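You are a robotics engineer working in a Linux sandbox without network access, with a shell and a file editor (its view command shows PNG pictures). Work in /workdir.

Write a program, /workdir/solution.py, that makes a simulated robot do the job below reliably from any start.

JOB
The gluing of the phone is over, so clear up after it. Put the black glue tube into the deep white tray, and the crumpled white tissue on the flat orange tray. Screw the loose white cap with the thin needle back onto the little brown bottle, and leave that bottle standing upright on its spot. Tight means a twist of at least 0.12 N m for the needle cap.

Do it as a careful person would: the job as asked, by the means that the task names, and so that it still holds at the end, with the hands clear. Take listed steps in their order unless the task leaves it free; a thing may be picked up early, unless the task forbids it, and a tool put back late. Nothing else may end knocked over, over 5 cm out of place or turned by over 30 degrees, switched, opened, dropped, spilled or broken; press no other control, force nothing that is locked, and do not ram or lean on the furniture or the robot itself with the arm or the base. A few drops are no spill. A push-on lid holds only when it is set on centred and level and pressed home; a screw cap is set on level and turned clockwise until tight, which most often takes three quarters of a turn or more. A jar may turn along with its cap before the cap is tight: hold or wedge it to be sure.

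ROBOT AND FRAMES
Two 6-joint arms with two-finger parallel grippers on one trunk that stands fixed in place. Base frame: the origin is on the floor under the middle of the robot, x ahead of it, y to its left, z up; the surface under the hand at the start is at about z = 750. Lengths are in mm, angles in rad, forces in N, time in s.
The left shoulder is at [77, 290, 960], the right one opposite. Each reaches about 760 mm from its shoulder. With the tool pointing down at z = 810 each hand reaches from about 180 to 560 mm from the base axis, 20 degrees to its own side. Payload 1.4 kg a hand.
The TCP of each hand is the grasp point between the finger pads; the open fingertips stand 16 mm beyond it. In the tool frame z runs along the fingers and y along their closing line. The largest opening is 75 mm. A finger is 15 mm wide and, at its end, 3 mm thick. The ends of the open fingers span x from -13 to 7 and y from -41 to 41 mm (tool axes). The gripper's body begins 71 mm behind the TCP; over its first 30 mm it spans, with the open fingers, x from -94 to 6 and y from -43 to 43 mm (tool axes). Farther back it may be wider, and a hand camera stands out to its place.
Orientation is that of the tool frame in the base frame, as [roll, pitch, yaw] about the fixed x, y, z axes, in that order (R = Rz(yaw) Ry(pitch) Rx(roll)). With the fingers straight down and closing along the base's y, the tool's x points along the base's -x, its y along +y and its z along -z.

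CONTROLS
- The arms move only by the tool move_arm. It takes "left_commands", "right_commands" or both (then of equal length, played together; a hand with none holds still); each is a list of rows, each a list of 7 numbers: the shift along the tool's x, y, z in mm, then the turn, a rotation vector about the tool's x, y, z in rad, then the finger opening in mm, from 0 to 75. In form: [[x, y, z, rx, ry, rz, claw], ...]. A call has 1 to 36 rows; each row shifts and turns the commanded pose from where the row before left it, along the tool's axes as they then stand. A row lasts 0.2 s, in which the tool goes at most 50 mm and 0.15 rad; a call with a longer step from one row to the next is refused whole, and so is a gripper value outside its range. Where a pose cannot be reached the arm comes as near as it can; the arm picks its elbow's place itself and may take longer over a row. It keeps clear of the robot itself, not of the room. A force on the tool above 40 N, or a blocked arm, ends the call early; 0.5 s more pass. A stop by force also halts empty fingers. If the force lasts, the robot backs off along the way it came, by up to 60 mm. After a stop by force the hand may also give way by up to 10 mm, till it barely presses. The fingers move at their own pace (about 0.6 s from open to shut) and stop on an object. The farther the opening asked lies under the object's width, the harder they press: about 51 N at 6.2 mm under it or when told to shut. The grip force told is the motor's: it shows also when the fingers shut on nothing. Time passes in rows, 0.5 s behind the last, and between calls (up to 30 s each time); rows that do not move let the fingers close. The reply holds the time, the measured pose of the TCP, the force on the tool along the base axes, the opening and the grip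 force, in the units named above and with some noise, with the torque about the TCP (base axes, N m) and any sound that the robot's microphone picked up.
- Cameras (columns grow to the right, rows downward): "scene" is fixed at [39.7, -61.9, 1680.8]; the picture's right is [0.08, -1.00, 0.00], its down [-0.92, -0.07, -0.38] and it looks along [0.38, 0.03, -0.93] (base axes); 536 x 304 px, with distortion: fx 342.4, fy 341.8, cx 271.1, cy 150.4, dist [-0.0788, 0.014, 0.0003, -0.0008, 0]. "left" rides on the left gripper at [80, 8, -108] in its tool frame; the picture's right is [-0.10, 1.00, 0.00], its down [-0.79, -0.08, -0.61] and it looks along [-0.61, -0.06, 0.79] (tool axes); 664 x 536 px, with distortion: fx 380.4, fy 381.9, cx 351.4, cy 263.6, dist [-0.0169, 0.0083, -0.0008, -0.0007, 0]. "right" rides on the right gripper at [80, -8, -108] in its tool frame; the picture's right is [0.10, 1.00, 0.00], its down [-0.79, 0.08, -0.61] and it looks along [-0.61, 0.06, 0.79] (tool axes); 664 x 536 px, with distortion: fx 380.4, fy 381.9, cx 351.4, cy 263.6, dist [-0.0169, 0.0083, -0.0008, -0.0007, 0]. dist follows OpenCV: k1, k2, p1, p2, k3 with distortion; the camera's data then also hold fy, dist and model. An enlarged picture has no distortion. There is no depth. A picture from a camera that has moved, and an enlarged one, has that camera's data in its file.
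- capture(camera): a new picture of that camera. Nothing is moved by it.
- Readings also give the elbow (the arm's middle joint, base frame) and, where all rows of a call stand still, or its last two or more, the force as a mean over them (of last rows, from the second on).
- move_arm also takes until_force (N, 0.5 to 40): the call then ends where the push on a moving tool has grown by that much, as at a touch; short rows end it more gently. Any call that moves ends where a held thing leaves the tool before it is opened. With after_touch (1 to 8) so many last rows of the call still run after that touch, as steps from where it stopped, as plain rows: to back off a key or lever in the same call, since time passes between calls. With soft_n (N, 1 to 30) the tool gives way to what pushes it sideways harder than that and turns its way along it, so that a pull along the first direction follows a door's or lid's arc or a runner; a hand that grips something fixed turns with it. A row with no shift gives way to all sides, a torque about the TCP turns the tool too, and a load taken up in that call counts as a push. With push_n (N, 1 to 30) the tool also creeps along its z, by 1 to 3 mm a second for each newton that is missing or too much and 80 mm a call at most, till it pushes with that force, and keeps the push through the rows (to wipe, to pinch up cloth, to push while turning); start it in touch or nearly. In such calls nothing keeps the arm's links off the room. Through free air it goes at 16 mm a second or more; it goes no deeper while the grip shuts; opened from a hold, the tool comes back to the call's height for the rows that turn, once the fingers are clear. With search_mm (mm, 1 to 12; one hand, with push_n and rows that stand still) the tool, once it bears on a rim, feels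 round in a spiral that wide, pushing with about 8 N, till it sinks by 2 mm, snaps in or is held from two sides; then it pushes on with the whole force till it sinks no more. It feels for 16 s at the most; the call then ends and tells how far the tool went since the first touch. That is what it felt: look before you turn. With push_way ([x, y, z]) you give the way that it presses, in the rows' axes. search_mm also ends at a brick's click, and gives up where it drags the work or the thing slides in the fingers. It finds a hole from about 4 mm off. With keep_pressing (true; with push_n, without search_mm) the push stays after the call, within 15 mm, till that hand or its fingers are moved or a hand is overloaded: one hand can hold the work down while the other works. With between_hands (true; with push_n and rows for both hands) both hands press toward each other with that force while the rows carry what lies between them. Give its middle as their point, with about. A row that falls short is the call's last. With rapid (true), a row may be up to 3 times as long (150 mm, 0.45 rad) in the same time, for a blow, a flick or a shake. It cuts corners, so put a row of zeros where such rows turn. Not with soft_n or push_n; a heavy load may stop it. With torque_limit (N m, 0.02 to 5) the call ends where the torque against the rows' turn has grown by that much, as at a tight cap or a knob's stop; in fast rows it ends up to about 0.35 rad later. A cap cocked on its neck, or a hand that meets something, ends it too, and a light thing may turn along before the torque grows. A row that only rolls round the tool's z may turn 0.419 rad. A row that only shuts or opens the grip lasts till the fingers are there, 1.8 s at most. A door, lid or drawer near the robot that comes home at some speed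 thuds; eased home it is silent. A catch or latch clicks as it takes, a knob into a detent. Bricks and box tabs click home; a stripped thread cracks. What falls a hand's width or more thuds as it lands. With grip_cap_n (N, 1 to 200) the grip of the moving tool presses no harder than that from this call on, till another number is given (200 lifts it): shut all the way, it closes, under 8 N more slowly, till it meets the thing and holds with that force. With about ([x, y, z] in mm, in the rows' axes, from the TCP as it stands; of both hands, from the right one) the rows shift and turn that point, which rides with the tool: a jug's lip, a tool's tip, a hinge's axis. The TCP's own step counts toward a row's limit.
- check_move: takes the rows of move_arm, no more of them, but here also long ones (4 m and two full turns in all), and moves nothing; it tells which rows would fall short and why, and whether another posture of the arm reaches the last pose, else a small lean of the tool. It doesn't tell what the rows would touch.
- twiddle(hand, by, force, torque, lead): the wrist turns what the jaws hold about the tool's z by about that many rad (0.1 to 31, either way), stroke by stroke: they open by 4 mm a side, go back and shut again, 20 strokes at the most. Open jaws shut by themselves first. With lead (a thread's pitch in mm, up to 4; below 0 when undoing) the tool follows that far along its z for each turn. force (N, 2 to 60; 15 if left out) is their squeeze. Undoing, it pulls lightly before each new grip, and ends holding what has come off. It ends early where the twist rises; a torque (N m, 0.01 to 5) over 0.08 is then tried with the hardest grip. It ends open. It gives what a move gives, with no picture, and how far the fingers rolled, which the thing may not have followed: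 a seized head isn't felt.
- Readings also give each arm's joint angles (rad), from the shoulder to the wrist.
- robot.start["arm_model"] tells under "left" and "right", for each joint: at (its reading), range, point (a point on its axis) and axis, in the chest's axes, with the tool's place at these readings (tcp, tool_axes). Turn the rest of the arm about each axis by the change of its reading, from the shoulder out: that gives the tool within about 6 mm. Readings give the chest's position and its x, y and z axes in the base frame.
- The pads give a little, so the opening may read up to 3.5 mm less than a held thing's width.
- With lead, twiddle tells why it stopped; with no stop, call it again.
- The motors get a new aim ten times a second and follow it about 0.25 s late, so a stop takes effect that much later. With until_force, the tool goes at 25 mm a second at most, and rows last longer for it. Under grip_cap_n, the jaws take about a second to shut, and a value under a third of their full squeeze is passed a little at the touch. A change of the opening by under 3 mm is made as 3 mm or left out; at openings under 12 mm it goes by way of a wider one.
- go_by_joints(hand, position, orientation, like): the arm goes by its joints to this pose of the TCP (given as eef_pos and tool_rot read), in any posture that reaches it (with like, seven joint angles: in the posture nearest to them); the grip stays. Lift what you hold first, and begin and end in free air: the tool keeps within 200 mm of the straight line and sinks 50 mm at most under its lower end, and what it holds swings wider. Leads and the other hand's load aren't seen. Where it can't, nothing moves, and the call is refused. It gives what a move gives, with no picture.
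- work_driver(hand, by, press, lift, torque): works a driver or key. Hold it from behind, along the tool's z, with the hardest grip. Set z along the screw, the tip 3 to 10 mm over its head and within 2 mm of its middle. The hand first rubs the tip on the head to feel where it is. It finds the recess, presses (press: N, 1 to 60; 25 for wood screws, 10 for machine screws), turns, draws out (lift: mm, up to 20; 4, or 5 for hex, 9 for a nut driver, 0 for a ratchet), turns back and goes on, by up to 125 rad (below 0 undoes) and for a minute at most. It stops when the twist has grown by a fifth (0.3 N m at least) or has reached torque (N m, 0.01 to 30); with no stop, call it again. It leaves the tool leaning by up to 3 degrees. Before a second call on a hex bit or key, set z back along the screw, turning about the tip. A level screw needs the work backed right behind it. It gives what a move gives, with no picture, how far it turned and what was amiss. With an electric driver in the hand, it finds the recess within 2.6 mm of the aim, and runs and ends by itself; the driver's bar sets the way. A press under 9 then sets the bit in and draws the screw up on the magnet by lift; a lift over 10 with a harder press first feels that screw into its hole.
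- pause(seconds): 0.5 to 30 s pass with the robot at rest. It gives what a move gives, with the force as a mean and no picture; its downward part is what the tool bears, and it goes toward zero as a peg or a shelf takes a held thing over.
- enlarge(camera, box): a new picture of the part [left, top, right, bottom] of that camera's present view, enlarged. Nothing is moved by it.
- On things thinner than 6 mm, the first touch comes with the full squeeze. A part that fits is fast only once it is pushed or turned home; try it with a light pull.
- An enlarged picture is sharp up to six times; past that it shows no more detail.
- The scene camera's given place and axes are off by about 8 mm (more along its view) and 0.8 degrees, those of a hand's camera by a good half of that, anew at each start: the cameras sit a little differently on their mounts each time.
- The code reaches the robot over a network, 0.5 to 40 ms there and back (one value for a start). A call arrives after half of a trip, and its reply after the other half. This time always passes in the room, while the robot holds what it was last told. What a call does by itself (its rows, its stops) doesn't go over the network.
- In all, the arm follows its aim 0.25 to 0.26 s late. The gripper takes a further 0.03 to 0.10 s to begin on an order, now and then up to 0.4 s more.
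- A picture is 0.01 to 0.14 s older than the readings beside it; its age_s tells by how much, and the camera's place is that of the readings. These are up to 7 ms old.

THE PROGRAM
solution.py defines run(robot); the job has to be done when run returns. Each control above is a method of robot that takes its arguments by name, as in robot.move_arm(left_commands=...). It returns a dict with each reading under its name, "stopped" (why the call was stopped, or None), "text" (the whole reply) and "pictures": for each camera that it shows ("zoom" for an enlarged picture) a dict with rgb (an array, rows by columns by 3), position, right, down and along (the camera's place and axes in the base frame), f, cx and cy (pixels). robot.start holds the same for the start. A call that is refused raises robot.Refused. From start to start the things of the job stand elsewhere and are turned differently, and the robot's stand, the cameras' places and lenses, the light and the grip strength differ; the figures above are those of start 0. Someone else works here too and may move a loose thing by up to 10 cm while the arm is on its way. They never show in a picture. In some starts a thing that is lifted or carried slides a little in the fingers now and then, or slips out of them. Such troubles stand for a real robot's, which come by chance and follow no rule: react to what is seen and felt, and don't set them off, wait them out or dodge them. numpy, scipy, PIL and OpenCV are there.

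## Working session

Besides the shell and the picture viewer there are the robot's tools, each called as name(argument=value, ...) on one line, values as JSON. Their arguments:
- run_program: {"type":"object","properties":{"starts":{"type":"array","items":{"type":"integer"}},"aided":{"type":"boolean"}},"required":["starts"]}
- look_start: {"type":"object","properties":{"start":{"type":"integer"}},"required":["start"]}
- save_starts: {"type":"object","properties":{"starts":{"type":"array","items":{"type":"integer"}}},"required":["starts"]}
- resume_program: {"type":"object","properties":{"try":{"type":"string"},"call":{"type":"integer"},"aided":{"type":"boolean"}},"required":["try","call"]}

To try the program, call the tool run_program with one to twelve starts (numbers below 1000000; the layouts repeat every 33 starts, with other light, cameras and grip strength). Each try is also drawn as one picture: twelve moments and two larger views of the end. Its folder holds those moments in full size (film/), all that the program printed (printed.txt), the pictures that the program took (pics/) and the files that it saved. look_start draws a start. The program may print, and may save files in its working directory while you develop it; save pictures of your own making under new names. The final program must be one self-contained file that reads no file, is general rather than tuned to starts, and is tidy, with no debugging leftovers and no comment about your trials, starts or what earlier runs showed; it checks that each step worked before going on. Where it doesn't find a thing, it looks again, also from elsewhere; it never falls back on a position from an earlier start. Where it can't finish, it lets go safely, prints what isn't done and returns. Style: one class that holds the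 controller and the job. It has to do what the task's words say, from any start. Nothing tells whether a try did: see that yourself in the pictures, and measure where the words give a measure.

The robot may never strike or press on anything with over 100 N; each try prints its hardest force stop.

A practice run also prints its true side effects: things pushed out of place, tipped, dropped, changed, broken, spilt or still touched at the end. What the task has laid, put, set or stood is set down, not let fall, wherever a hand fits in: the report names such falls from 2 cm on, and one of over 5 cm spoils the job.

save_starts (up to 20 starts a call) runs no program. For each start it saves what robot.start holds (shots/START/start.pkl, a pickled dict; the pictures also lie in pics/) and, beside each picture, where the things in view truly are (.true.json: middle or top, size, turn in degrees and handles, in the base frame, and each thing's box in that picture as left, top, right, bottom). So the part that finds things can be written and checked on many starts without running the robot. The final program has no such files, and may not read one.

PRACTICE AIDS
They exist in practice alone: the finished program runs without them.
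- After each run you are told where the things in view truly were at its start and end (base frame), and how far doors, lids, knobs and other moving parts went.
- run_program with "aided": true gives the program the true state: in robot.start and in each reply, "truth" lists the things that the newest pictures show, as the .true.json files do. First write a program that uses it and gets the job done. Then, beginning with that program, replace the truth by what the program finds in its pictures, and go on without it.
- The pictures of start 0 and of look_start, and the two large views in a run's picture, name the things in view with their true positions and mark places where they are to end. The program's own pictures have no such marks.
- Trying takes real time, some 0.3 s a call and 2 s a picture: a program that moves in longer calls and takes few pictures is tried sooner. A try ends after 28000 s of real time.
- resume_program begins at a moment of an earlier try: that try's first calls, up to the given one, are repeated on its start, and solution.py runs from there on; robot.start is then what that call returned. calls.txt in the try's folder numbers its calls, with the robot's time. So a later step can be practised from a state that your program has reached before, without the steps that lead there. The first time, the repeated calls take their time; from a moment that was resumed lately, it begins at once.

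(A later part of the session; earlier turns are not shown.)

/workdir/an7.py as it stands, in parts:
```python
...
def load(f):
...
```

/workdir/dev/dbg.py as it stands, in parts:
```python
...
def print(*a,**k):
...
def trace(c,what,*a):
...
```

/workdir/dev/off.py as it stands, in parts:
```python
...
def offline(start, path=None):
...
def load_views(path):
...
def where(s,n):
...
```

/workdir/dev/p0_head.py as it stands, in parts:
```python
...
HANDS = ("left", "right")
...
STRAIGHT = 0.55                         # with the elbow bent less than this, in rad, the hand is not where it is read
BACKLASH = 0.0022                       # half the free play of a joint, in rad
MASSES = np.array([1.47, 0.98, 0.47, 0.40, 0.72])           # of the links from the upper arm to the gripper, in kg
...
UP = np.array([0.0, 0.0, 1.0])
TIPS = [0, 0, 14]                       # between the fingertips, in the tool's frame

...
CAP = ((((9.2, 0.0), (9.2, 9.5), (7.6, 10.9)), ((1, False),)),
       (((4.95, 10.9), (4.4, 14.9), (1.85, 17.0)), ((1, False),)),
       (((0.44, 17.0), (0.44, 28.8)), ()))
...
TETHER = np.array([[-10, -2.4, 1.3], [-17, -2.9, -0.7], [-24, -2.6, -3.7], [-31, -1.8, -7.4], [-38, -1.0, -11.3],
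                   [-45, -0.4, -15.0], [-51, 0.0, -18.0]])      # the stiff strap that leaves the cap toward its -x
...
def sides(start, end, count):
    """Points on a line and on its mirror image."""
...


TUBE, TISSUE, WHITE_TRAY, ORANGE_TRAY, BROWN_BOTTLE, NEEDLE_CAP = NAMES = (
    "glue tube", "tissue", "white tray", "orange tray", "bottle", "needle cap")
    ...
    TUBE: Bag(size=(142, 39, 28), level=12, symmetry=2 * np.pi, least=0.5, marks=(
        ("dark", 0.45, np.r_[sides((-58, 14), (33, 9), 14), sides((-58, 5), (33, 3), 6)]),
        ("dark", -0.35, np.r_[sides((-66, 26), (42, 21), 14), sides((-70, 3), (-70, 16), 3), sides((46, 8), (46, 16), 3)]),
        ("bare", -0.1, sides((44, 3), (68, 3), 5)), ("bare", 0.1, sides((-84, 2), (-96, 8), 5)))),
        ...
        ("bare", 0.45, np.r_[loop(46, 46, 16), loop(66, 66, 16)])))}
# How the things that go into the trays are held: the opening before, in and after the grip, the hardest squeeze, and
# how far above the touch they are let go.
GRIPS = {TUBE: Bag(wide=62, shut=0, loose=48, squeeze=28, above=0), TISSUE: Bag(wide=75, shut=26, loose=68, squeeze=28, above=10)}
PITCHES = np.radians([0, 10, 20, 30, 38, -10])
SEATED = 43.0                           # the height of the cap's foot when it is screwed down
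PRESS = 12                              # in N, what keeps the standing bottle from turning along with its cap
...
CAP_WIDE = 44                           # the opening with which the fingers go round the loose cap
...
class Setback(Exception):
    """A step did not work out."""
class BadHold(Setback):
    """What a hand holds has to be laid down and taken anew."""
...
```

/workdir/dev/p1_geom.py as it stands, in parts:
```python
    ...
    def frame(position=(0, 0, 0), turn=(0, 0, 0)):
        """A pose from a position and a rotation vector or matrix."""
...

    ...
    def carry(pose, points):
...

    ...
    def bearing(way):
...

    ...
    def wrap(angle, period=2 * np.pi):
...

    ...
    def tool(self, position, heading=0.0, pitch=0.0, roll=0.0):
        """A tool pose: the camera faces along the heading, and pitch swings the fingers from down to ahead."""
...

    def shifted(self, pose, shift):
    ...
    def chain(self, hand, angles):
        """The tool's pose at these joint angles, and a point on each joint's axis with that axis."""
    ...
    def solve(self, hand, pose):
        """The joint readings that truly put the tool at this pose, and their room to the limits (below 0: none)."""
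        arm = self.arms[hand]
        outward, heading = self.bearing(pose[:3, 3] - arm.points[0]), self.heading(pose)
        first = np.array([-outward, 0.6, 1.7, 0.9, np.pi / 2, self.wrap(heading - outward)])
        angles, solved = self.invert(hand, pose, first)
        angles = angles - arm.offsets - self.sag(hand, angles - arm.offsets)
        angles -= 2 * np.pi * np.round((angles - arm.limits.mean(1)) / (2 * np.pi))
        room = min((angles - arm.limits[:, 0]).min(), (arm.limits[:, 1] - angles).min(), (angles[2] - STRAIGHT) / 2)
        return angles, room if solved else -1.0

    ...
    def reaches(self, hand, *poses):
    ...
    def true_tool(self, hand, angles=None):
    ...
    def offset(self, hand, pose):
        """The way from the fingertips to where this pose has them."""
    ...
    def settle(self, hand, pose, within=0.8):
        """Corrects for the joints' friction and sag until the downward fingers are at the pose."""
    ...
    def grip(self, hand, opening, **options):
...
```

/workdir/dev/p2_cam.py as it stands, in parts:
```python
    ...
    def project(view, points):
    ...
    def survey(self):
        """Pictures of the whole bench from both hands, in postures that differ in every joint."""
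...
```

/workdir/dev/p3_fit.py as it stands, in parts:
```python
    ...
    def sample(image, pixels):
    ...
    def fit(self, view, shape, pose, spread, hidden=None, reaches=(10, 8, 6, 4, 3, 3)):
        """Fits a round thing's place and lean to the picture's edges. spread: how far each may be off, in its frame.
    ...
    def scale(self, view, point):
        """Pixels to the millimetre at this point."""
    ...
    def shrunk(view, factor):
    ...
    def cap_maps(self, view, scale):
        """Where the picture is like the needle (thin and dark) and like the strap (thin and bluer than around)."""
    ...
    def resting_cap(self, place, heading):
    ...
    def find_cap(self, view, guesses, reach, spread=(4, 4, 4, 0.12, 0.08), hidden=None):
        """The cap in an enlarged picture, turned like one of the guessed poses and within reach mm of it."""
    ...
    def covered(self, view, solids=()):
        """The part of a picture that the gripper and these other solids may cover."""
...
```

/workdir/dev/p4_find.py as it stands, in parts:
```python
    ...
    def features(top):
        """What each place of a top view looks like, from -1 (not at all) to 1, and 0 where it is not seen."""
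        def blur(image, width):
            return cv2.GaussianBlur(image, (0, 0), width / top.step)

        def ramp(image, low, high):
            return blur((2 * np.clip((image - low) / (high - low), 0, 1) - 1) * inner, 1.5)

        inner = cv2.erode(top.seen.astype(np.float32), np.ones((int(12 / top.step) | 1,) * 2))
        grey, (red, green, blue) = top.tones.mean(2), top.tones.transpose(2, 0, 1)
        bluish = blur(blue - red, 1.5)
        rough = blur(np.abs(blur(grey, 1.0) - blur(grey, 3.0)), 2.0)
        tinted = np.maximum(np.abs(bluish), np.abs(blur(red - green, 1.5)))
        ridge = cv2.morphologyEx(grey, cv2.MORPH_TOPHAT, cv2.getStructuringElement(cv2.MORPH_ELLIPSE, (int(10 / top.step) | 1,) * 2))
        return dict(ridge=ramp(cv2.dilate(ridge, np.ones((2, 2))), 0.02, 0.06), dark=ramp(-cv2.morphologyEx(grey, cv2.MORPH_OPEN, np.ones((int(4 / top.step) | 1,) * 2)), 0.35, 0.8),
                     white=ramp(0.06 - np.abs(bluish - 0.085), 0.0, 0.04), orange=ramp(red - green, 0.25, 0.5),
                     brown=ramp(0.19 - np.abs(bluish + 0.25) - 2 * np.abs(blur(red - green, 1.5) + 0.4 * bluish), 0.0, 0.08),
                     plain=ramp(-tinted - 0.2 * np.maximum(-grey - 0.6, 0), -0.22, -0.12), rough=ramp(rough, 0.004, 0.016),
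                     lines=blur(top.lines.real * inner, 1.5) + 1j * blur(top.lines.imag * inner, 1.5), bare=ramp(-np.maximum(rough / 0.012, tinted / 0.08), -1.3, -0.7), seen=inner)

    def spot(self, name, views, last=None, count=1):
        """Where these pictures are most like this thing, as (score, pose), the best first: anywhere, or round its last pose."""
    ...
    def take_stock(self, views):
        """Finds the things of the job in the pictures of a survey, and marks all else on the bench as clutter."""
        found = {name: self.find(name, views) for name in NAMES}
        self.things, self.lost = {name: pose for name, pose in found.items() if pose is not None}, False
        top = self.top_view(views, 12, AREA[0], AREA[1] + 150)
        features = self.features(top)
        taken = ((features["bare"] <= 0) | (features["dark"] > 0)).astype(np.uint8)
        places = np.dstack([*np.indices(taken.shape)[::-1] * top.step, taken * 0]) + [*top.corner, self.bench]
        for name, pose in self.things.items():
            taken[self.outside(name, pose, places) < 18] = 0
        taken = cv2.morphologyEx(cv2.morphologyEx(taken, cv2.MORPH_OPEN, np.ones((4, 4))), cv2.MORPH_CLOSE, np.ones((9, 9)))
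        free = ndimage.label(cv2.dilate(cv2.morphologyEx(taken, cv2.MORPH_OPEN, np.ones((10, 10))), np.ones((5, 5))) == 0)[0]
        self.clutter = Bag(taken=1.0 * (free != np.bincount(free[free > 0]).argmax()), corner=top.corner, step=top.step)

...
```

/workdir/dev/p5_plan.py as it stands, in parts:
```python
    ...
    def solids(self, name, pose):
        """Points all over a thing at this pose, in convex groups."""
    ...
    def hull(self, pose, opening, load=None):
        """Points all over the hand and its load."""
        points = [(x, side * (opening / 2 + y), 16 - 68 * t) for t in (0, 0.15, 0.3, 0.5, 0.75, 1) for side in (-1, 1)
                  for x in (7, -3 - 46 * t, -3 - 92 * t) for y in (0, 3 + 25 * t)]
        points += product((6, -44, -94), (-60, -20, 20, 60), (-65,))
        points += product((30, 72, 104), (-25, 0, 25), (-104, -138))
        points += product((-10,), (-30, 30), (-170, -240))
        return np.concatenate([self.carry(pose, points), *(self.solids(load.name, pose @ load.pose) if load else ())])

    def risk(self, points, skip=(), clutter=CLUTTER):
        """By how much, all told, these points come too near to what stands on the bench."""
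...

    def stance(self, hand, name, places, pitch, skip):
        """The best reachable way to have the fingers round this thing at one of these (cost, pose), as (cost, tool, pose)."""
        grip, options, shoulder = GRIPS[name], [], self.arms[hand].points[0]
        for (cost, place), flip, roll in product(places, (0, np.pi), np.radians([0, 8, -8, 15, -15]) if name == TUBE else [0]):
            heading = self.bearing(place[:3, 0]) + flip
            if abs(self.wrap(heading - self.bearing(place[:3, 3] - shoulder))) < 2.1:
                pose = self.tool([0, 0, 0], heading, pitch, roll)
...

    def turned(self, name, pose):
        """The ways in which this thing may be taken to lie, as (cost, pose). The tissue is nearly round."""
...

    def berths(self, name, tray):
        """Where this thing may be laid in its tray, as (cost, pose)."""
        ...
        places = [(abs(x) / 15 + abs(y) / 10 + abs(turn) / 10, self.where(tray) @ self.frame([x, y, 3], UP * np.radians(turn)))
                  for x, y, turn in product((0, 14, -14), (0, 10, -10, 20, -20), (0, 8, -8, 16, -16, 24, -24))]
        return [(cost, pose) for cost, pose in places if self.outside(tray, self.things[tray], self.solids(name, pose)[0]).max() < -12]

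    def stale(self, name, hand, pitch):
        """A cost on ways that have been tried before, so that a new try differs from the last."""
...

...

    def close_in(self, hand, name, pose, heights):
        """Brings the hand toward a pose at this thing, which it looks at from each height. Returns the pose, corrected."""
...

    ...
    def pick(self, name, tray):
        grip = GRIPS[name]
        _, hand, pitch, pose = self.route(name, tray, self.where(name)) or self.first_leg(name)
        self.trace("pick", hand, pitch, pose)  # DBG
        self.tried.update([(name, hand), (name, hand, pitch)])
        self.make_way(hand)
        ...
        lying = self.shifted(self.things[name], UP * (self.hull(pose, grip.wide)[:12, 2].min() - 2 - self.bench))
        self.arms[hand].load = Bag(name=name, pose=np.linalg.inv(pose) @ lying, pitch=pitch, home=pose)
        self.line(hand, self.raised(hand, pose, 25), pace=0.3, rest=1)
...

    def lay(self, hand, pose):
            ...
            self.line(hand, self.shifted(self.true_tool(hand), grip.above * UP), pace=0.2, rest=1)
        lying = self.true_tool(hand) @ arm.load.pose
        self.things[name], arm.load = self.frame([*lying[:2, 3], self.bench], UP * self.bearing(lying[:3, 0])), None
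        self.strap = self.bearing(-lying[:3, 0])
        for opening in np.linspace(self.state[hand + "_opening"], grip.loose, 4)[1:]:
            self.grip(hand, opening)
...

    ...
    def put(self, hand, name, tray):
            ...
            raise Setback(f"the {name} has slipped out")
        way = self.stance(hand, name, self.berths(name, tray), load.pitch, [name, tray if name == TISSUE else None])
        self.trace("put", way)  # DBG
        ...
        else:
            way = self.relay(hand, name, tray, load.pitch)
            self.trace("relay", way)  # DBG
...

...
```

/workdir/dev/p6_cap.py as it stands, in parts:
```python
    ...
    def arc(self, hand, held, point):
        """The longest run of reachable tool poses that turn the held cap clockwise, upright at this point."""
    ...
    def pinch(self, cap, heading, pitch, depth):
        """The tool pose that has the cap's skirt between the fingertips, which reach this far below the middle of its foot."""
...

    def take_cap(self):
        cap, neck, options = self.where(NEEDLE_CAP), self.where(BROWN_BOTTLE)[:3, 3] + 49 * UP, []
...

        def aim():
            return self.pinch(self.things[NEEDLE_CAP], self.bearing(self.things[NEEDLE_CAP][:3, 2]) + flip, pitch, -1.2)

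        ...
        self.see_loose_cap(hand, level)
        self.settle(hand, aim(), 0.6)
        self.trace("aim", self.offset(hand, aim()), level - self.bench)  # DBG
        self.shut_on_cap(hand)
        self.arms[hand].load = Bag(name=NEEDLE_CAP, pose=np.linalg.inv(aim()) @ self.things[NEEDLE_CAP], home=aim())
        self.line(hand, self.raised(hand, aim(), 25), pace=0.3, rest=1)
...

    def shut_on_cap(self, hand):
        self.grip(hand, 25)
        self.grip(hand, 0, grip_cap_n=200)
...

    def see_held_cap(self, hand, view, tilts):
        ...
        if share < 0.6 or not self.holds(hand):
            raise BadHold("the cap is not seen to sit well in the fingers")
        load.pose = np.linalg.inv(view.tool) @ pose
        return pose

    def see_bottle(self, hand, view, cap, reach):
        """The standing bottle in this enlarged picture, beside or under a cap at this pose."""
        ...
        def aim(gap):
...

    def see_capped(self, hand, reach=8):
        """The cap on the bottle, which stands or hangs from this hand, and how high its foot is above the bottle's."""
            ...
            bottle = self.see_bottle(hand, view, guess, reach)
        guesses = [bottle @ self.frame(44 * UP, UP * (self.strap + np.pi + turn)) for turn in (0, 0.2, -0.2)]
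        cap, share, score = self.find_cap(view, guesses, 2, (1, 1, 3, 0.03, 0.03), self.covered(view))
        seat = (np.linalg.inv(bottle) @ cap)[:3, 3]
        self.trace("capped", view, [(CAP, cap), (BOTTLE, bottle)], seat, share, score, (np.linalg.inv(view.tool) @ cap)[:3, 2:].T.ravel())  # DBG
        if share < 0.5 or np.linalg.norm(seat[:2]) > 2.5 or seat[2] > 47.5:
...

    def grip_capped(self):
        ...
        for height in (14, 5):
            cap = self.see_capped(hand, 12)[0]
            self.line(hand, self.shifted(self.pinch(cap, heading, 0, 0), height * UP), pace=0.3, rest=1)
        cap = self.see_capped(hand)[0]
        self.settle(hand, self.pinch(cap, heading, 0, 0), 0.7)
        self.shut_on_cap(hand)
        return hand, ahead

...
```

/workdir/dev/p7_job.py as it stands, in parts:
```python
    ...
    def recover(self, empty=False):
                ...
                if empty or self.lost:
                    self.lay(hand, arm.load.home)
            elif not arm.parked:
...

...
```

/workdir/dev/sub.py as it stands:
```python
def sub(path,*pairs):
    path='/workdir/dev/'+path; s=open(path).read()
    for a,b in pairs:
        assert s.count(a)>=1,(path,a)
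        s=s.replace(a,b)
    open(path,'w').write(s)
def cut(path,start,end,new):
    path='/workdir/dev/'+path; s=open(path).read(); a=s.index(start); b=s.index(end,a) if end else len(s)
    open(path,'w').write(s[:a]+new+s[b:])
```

View /workdir/s.png

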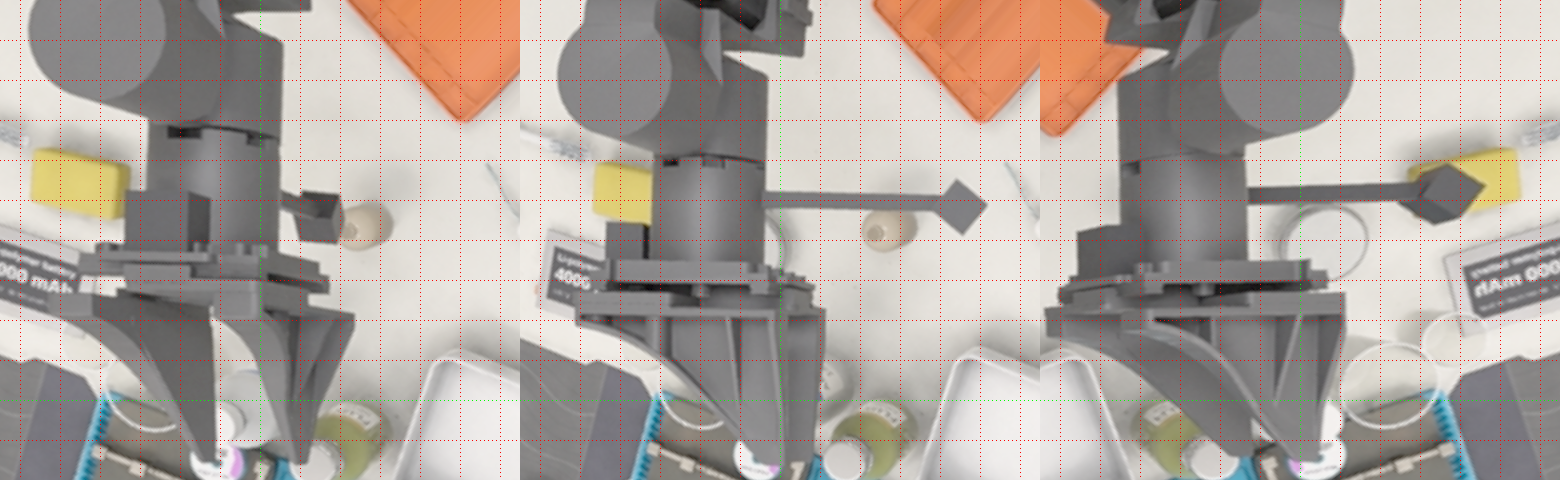

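```bash
cd /workdir && cat > /tmp/p.py <<'E'
exec(open('dev/sub.py').read())
sub('p0_head.py',
('''TIPS = [0, 0, 14] ''','''# A finger from its tip to its root, as (z, x of its back, thickness) in the tool's frame.
FINGER = ((16, -4, 3), (5, -11, 6), (-5, -18, 10), (-15, -27, 13), (-25, -37, 17), (-40, -56, 22), (-48, -76, 25), (-52, -95, 28))
TIPS = [0, 0, 14] '''),
('''        ("dark", 0.45, np.r_[sides((-58, 14), (33, 9), 14), sides((-58, 5), (33, 3), 6)]),
        ("dark", -0.35,''','''        ("inked", 0.25, np.r_[sides((-58, 12), (33, 8), 10), sides((-58, 4), (33, 3), 6)]), ("dark", 0.2, sides((-58, 15), (33, 10), 14)),
        ("inked", -0.35,'''),
('''# How the things that go into the trays are held: the opening before, in and after the grip, the hardest squeeze, and
# how far above the touch they are let go.
GRIPS = {TUBE: Bag(wide=62, shut=0, loose=48, squeeze=28, above=0), TISSUE: Bag(wide=75, shut=26, loose=68, squeeze=28, above=10)}
PITCHES = np.radians([0, 10, 20, 30, 38, -10])
''','''# How the things that go into the trays are held: the opening before, in and after the grip, the hardest squeeze, how far
# above the touch they are let go, and the holds to choose from as (pitch of the fingers, mm short of the thing's middle).
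HOLDS = [(pitch, 0) for pitch in np.radians([0, 10, -10, 20, 30, 38])]
GRIPS = {TUBE: Bag(wide=62, shut=0, loose=48, squeeze=28, above=0, holds=HOLDS + [(np.radians(34), 25)]),
         TISSUE: Bag(wide=75, shut=26, loose=68, squeeze=28, above=10, holds=HOLDS)}
ASLANT = 0.42                           # a cap that leans more than this in the fingers, in rad, is not seen well enough
'''))
sub('p4_find.py',
('''        return dict(ridge=ramp(cv2.dilate(ridge, np.ones((2, 2))), 0.02, 0.06), dark=ramp(-cv2.morphologyEx(grey, cv2.MORPH_OPEN, np.ones((int(4 / top.step) | 1,) * 2)), 0.35, 0.8),
                     white=ramp(0.06 - np.abs(bluish - 0.085), 0.0, 0.04), orange=ramp(red - green, 0.25, 0.5),
''','''        dark = ramp(-cv2.morphologyEx(grey, cv2.MORPH_OPEN, np.ones((int(4 / top.step) | 1,) * 2)), 0.35, 0.8)
        orange = ramp(red - green, 0.25, 0.5)
        return dict(ridge=ramp(cv2.dilate(ridge, np.ones((2, 2))), 0.02, 0.06), orange=orange, dark=np.minimum(dark, -orange),
                    inked=np.maximum(dark, orange), white=ramp(0.06 - np.abs(bluish - 0.085), 0.0, 0.04),
'''),
('''(features["dark"] > 0)''','''(features["inked"] > 0)'''))
sub('p5_plan.py',
('''        points = [(x, side * (opening / 2 + y), 16 - 68 * t) for t in (0, 0.15, 0.3, 0.5, 0.75, 1) for side in (-1, 1)
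                  for x in (7, -3 - 46 * t, -3 - 92 * t) for y in (0, 3 + 25 * t)]
''','''        points = [(x, side * (opening / 2 + y), z) for z, back, thick in FINGER for side in (-1, 1)
                  for x, wide in ((7, 0.5), (back / 3, 1), (back, 0.5)) for y in (0, max(3, wide * thick))]
'''))
cut('p5_plan.py','    def stance(','    def turned(','''    def stance(self, hand, name, places, hold, skip):
        """The best reachable way to have the fingers round this thing at one of these (cost, pose), as (cost, tool, pose)."""
        grip, (pitch, short), options, shoulder = GRIPS[name], hold, [], self.arms[hand].points[0]
        for roll in np.radians([0, 8, -8, 15, -15]) if name == TUBE else [0]:
            held = self.tool([0, 0, 0], 0, pitch, roll)
            held[:3, 3] = self.carry(held, [-2, 0, -8]) * [1, 1, 0] + [-short, 0, 2 - self.hull(held, grip.wide)[:12, 2].min()]
            for (cost, place), flip in product(places, (0, np.pi)):
                pose = place @ self.frame(turn=UP * flip) @ held
                if abs(self.wrap(self.heading(pose) - self.bearing(place[:3, 3] - shoulder))) < 2.1:
                    options.append((cost + 4 * abs(pitch) + short / 10 + 12 * abs(roll), pose, place))
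        best = (40, None)
        for cost, pose, place in sorted(options, key=lambda option: option[0]):
            if cost < best[0] and self.reaches(hand, self.shifted(pose, 25 * UP), pose):
                points = np.concatenate([self.hull(pose, grip.wide), *self.solids(name, self.shifted(place, UP))])
                best = min(best, (cost + self.risk(points, skip) / 20, pose, place), key=lambda option: option[0])
        return best if best[0] < 40 else None

''')
cut('p5_plan.py','    def stale(','    def close_in(','''    def stale(self, name, hand, hold):
        """A cost on ways that have been tried before, so that a new try differs from the last."""
        return self.tried[name, hand] + 2 * self.tried[name, hand, hold]

    def berthing(self, hand, name, tray, hold):
        return self.stance(hand, name, self.berths(name, tray), hold, [name, tray if name == TISSUE else None])

    def route(self, name, tray, pose, hands=HANDS):
        """The best way for one hand to take this thing from this pose to its tray, as (cost, hand, hold, tool)."""
        ways = []
        for hand, hold in product(hands, GRIPS[name].holds):
            if not ways or 8 * abs(hold[0]) + hold[1] / 5 < min(way[0] for way in ways):
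                take = self.stance(hand, name, self.turned(name, pose), hold, [name])
                lay = take and self.berthing(hand, name, tray, hold)
                if lay:
                    ways.append((take[0] + lay[0] + self.stale(name, hand, hold), hand, hold, take[1]))
        return min(ways, key=lambda way: way[0], default=None)

    def first_leg(self, name):
        """The best way to take up a thing that no one hand can bring to its tray."""
        takes = [(self.stance(hand, name, self.turned(name, self.where(name)), hold, [name]), hand, hold)
                 for hand, hold in product(HANDS, GRIPS[name].holds)]
        ways = [(take[0] + self.stale(name, hand, hold), hand, hold, take[1]) for take, hand, hold in takes if take]
        if not ways:
            raise Setback(f"the {name} is out of reach")
        return min(ways, key=lambda way: way[0])

    def bare_places(self, hand, shoulder, half):
        """Poses that face away from this shoulder with so much bare bench round them, as (cost, pose), the nearest first."""
        places, here = [], self.true_tool(hand)[:3, 3]
        patch = list(product(*(np.linspace(-reach, reach, reach // 8 + 1) for reach in half), (1,)))
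        for x, y in product(range(260, 620, 30), range(-240, 241, 30)):
            place = np.array([x, y, self.bench])
            pose = self.frame(place, UP * self.bearing(place - shoulder))
            if not self.risk(self.carry(pose, patch), [self.arms[hand].load.name]):
                places.append((np.linalg.norm(place - here) / 100, pose))
        return sorted(places, key=lambda place: place[0])

    def relay(self, hand, name, tray, hold):
        """A bare place where this hand can lay the thing down for the other one to take it to its tray."""
        other, ways = HANDS[hand == "left"], []
        for place in self.bare_places(hand, self.arms[other].points[0], (90, 45)):
            lay = self.stance(hand, name, [place], hold, [name])
            onward = lay and self.route(name, tray, place[1], [other])
            if onward:
                ways.append((lay[0] + onward[0], *lay[1:]))
            if len(ways) == 4:
                break
        return min(ways, key=lambda way: way[0], default=None)

''')
sub('p5_plan.py',
('_, hand, pitch, pose = self.route','_, hand, hold, pose = self.route'),
('self.trace("pick", hand, pitch, pose)','self.trace("pick", hand, hold, pose)'),
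('(name, hand, pitch)])','(name, hand, hold)])'),
('pitch=pitch, home=pose','hold=hold, home=pose'),
('''self.stance(hand, name, self.berths(name, tray), load.pitch, [name, tray if name == TISSUE else None])''','self.berthing(hand, name, tray, load.hold)'),
('tray, load.pitch)','tray, load.hold)'),
('product((0, 14, -14), (0, 10','product((0, 12, -12, 22, -22), (0, 10'),
('''        lying = self.true_tool(hand) @ arm.load.pose
        self.things[name], arm.load = self.frame([*lying[:2, 3], self.bench], UP * self.bearing(lying[:3, 0])), None
        self.strap = self.bearing(-lying[:3, 0])
''','''        lying, arm.load = self.true_tool(hand) @ arm.load.pose, None
        heading = self.bearing(lying[:3, 0])
        self.things[name], self.strap = self.frame([*lying[:2, 3], self.bench], UP * heading), heading + np.pi
        if name == NEEDLE_CAP:
            self.things[name] = self.resting_cap(lying[:3, 3], heading)
'''))
sub('p1_geom.py',('''        outward, heading = self.bearing(pose[:3, 3] - arm.points[0]), self.heading(pose)
''','''        if np.linalg.norm(self.carry(pose, arm.wrist) - arm.points[1]) > arm.span:
            return arm.at, -1.0
        outward, heading = self.bearing(pose[:3, 3] - arm.points[0]), self.heading(pose)
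'''))
E
python /tmp/p.py; cat > an41.py <<'E'
exec(open('/workdir/dev/off.py').read())
c=offline(2); a=c.arms['right']
print(a.points,a.axes,c.carry(np.linalg.inv(a.home),a.points),np.linalg.norm(np.diff(a.points,axis=0),axis=1),a.at)
for q3 in (-1.5,-1,-.5,0,.5,1):
    T,P,_=c.chain('right',np.array([0,1.2,.55,q3,np.pi/2,0])); print(q3,np.linalg.norm(P[4]-P[1]),np.linalg.norm(P[3]-P[1]),np.degrees(np.arctan2(-T[2,0],-T[2,2])))
E
python an41.py
```

```text
[[  60.  -300.   919. ]
 [  79.4 -295.3  959.9]
 [ 154.5 -277.4 1212.4]
 [ 399.9 -218.9 1212.9]
 [ 438.6 -209.7 1139.1]
 [ 400.3 -218.6 1103.6]] [[ 0.    0.    1.  ]
 [-0.23  0.97  0.  ]
 [-0.23  0.97  0.  ]
 [-0.23  0.97  0.  ]
 [-0.97 -0.23 -0.  ]
 [ 0.    0.01 -1.  ]] [[ 296.71  -82.91   52.09]
 [ 277.2   -77.89   11.28]
 [ 201.45  -58.02 -240.88]
 [ -43.93    0.57 -240.29]
 [ -82.43    9.21 -166.32]
 [ -44.04    0.02 -130.99]] [ 45.51 264.04 252.28  83.84  52.97] [0.23 0.3  1.51 1.33 1.56 0.23]
-1.5 515.265878023646 510.13211982538286 165.67340086238625
-1 553.8182733063985 510.13211982538286 137.02551106641815
-0.5 581.6110574862914 510.13211982538286 108.37762135540157
0 593.6690668857174 510.13211982538286 79.72973168748138
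0.5 588.0132730332931 510.13211982538286 51.08184198117988
1 565.5596207642153 510.13211982538286 22.433952190306954
```

```bash
cd /workdir && cat > /tmp/p.py <<'E'
exec(open('dev/sub.py').read())
sub('p1_geom.py',('''        if np.linalg.norm(self.carry(pose, arm.wrist) - arm.points[1]) > arm.span:
''','''        if np.linalg.norm(self.carry(pose, WRIST) - arm.points[0] - 40 * UP) > SPAN:
'''))
sub('p0_head.py',('BACKLASH = ','''WRIST, SPAN = [-44, 0, -240], 555       # the wrist in the tool's frame, and how far from the shoulder it surely never gets
BACKLASH = '''))
cut('p6_cap.py','    def take_cap(','        def aim():','''    def cap_ways(self, cap, most):
        """The ways to take a cap at this pose with at most this tilt, as (cost, hand, flip, pitch, whether it can go on so)."""
        neck, ways = self.where(BROWN_BOTTLE)[:3, 3] + 49 * UP, []
        for hand in HANDS:
            options = []
            for flip, pitch in product((0, np.pi), np.radians(np.arange(-13, 40, 5))):
                pose = self.pinch(cap, self.bearing(cap[:3, 2]) + flip, pitch, -1.2)
                tilt = np.arccos(-pose[:3, 2] @ cap[:3, 2])
                if tilt < most and self.reaches(hand, pose, self.shifted(pose, 25 * UP)):
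                    cost = 6 * tilt + self.risk(self.hull(pose, CAP_WIDE + 6), [NEEDLE_CAP]) / 10 + self.stale(NEEDLE_CAP, hand, pitch)
                    options.append((cost, flip, pitch, tilt, np.linalg.inv(pose) @ cap))
            upright = len(self.arc(hand, np.linalg.inv(self.pinch(np.eye(4), 0, 0, 0)), neck)) if options else 0
            for cost, flip, pitch, tilt, held in sorted(options, key=lambda option: option[0])[:4]:
                run = len(self.arc(hand, held, neck))
                direct = min(run, upright) > 3 and tilt < ASLANT - 0.1
                ways.append((cost - (run / 12 + upright / 4) * direct, hand, flip, pitch, direct))
        return ways

    def cap_berth(self, hand):
        """A tool pose that lays the held cap on a bare place from which it can be taken nearly upright."""
        load = self.arms[hand].load
        heading = self.bearing((self.true_tool(hand) @ load.pose)[:3, 0])
        for turn, (_, place) in product((0, 0.5, -0.5, 1, -1, 1.6, -1.6, 2.3, -2.3), self.bare_places(hand, np.zeros(3), (64, 64))):
            cap = self.resting_cap(place[:3, 3], heading + turn)
            pose = cap @ np.linalg.inv(load.pose)
            if self.reaches(hand, pose, self.shifted(pose, 25 * UP)) and not self.risk(self.hull(pose, CAP_WIDE), [NEEDLE_CAP]):
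                if any(cost < -2 for cost, *_ in self.cap_ways(cap, 0.2)):
                    return pose
        return load.home

    def take_cap(self):
        ways = self.cap_ways(self.where(NEEDLE_CAP), 0.9)
        if not ways:
            raise Setback("the cap is out of reach")
        _, hand, flip, pitch, _ = min(ways)

''')
sub('p6_cap.py',
('''        self.settle(hand, aim(), 0.6)
        self.trace("aim", self.offset(hand, aim()), level - self.bench)  # DBG
        self.shut_on_cap(hand)
''','''        self.shut_on_cap(hand, aim())
'''),
('''    def shut_on_cap(self, hand):
''','''    def shut_on_cap(self, hand, pose):
        self.settle(hand, pose, 0.6)
        self.trace("aim", self.offset(hand, pose))  # DBG
        if np.linalg.norm(self.offset(hand, pose)) > 3:
            raise Setback("the fingers do not get round the cap")
'''),
('''        self.settle(hand, self.pinch(cap, heading, 0, 0), 0.7)
        self.shut_on_cap(hand)
''','''        self.shut_on_cap(hand, self.pinch(cap, heading, 0, 0))
'''),
('''            raise BadHold("the cap is not seen to sit well in the fingers")
        load.pose = np.linalg.inv(view.tool) @ pose
''','''            raise BadHold("the cap is not seen to sit well in the fingers")
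        load.pose = np.linalg.inv(view.tool) @ pose
        if -load.pose[2, 2] < np.cos(ASLANT):
            raise BadHold("the cap sits aslant in the fingers")
'''),
('''        guesses = [bottle @ self.frame(44 * UP, UP * (self.strap + np.pi + turn)) for turn in (0, 0.2, -0.2)]
        cap, share, score = self.find_cap(view, guesses, 2, (1, 1, 3, 0.03, 0.03), self.covered(view))
''','''        cap, share = self.fit(view, CAP, bottle @ self.frame(44 * UP), (0.7, 0.7, 3, 0.03, 0.03), self.covered(view))
        self.see_strap(view, cap)
'''),
('seat, share, score, (np.linalg.inv(view.tool) @ cap)[:3, 2:].T.ravel())  # DBG','seat, share, np.degrees(self.wrap(self.strap)), (np.linalg.inv(view.tool) @ cap)[:3, 2:].T.ravel())  # DBG'),
('''    def see_capped(self''','''    def see_strap(self, view, cap):
        """Corrects the way that the strap is thought to point, where the picture clearly shows it elsewhere."""
        small = self.shrunk(view, min(1.0, 3.0 / self.scale(view, cap[:3, 3])))
        strap, ways = self.cap_maps(small, self.scale(small, cap[:3, 3]))[1], self.strap + np.arange(72) * np.pi / 36
        points = np.array([self.carry(self.frame(cap[:3, 3], UP * (way + np.pi)), TETHER[1:]) for way in ways])
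        scores = self.sample(cv2.copyMakeBorder(strap * ~self.covered(small), 1, 1, 1, 1, cv2.BORDER_CONSTANT),
                             self.project(small, points) + 1).mean(1)
        self.trace("strap", scores[0], scores.max(), np.degrees(self.wrap(ways[scores.argmax()] - self.strap)))  # DBG
        if scores.max() > scores[0] + 0.3:
            self.strap = ways[scores.argmax()]

    def see_capped(self'''),
('''            cap = self.see_capped(hand, 12)[0]
''','''            cap = self.see_capped(hand, 12)[0]
            if abs(self.wrap(heading - self.strap - np.pi * (not ahead))) > 0.75:
                raise Setback("the strap points another way than thought")
'''))
sub('p7_job.py',('self.lay(hand, arm.load.home)','self.lay(hand, self.cap_berth(hand) if arm.load.name == NEEDLE_CAP and not self.lost else arm.load.home)'))
E
python /tmp/p.py
cat > an42.py <<'E'
exec(open('/workdir/dev/off.py').read())
def load(run,snap):
    s=int(run.split('start')[1]); c=offline(s,f'runs/{run}/survey.pkl')
    f=f'runs/{run}/{snap}.pkl'
    _,arms,c.bench,c.things,more=pickle.load(open(f,'rb')); vars(c).update(more)
    for h in HANDS: vars(c.arms[h]).update(arms[h])
    c.clutter=pickle.load(open(f'runs/{run}/clutter.pkl','rb')); return c,load_views(f)
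if __name__=='__main__':
  for run in sys.argv[1:]:
    c,vs=load(run,'survey'); print(run); c.take_stock(vs); print([round(x[0],2) for x in c.spot(TUBE,vs,None,3)])
    for n,tr_ in ((TUBE,WHITE_TRAY),(TISSUE,ORANGE_TRAY)):
        t=time.time(); r=c.route(n,tr_,c.things[n]); w=r or c.first_leg(n); c.trace('pick',*w[1:]); 
        if r: c.trace('put',c.berthing(w[1],n,tr_,w[2]))
        else:
            c.true_tool0=c.true_tool; c.true_tool=lambda h,a=None: w[3] if a is None else c.true_tool0(h,a); c.arms[w[1]].load=Bag(name=n)
            y=c.relay(w[1],n,tr_,w[2]); c.trace('relay',y); c.true_tool=c.true_tool0; c.arms[w[1]].load=None
            if y: w=c.route(n,tr_,y[2]); c.trace('pick',*w[1:]); print(w[2]); c.trace('put',c.berthing(w[1],n,tr_,w[2]))
        print('  %.1fs'%(time.time()-t))
    c.things[TUBE]=c.things[WHITE_TRAY]; c.things[TISSUE]=c.things[ORANGE_TRAY]
    t=time.time(); cap=c.things[NEEDLE_CAP]; w=min(c.cap_ways(cap,.9)); print(w); h=w[1]
    if not w[4]:
        pose=c.pinch(cap,c.bearing(cap[:3,2])+w[2],w[3],-1.2); c.arms[h].load=Bag(name=NEEDLE_CAP,pose=np.linalg.inv(pose)@cap,home=pose)
        c.true_tool0=c.true_tool; c.true_tool=lambda h,a=None: pose if a is None else c.true_tool0(h,a)
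        p=c.cap_berth(h); c.trace('pick',h,0,p); print(min(c.cap_ways(p@c.arms[h].load.pose,.9)))
    print('  %.1fs'%(time.time()-t))
E
python an42.py 043_start5 043_start22 043_start23 043_start3 042_start14 043_start15
```

```text
043_start5
[0.91, 0.7, 0.57]
0.0 pick left (581,159,18|h-261 p-10 r0)
0.0 relay 18.3 (502,122,18|h44 p-10 r0)
0.0 pick right (498,118,19|h44 p38 r0)
(np.float64(0.6632251157578453), 0)
0.0 put 14.0 (653,-50,28|h31 p39 r-12)
  11.0s
0.0 pick left (621,281,19|h15 p30 r0)
0.0 put 7.5 (394,163,19|h70 p30 r0)
  0.2s
(np.float64(3.6651914291880896), 'left', 0, np.float64(0.29670597283903605), False)
0.0 pick left (380,-0,21|h9 p17 r-0)
(np.float64(-6.869469115470076), 'right', 0, np.float64(-0.13962634015954636), np.True_)
  1.8s
043_start22
[0.9, 0.7, 0.55]
0.0 pick left (571,134,18|h-264 p-10 r0)
0.0 relay 9.7 (527,118,18|h-138 p-10 r0)
0.0 pick right (528,118,19|h42 p38 r0)
(np.float64(0.6632251157578453), 0)
0.0 put 5.9 (647,-79,22|h21 p38 r0)
  2.7s
0.0 pick left (615,256,19|h25 p38 r0)
0.0 put 4.2 (311,67,19|h-134 p38 r0)
  0.6s
(np.float64(3.1415926535897922), 'right', 0, np.float64(0.20943951023931956), np.False_)
0.0 pick right (321,-90,21|h6 p12 r-0)
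(np.float64(-5.314589609217045), 'right', 0, np.float64(-0.05235987755982989), np.True_)
  1.5s
043_start23
[0.86, 0.66, 0.56]
0.0 pick left (581,153,18|h-262 p-10 r0)
0.0 relay 17.9 (502,152,18|h46 p-10 r0)
0.0 pick right (481,130,19|h46 p34 r0)
(np.float64(0.5934119456780721), 25)
0.0 put 11.5 (645,-74,29|h30 p35 r-12)
  8.5s
0.0 pick left (622,280,19|h17 p30 r0)
0.0 put 10.0 (337,102,19|h-27 p30 r0)
  0.2s
(np.float64(3.665191429188092), 'left', 0, np.float64(0.29670597283903605), np.False_)
0.0 pick left (470,150,21|h6 p17 r0)
(np.float64(-2.6194691154700678), 'left', 0, np.float64(-0.13962634015954636), np.True_)
  1.1s
043_start3
[0.9, 0.71, 0.63]
0.0 pick left (574,156,18|h-261 p-0 r0)
0.0 relay 8.6 (501,121,18|h44 p-0 r0)
0.0 pick right (498,118,19|h44 p38 r0)
(np.float64(0.6632251157578453), 0)
0.0 put 5.1 (637,-31,26|h38 p38 r-6)
  2.9s
0.0 pick left (618,281,19|h13 p20 r0)
0.0 put 8.9 (429,204,19|h82 p20 r0)
  0.3s
(np.float64(3.1415926535897922), 'left', 0, np.float64(0.20943951023931956), False)
0.0 pick left (411,-30,21|h7 p12 r0)
(np.float64(-7.119469115470071), 'right', 0, np.float64(-0.13962634015954636), np.True_)
  1.6s
042_start14
[0.93, 0.6, 0.58]
0.0 pick left (323,118,18|h-35 p-0 r0)
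0.0 put 0.0 (526,40,21|h-270 p-0 r0)
  0.1s
0.0 pick left (266,243,18|h50 p-0 r0)
0.0 put 0.3 (263,-155,18|h7 p-0 r0)
  0.0s
(np.float64(-7.895280244880427), 'left', 3.141592653589793, np.float64(0.29670597283903605), np.True_)
  0.5s
043_start15
[0.89, 0.59, 0.62]
0.0 pick left (305,120,18|h-34 p-0 r0)
0.0 put 0.8 (510,42,21|h83 p-0 r0)
  0.2s
0.0 pick left (244,245,18|h48 p-0 r0)
0.0 put 3.2 (189,-134,18|h-4 p-0 r0)
  0.5s
(np.float64(-7.809734557735036), 'right', 0, np.float64(-0.22689280275926285), np.True_)
  0.6s
```

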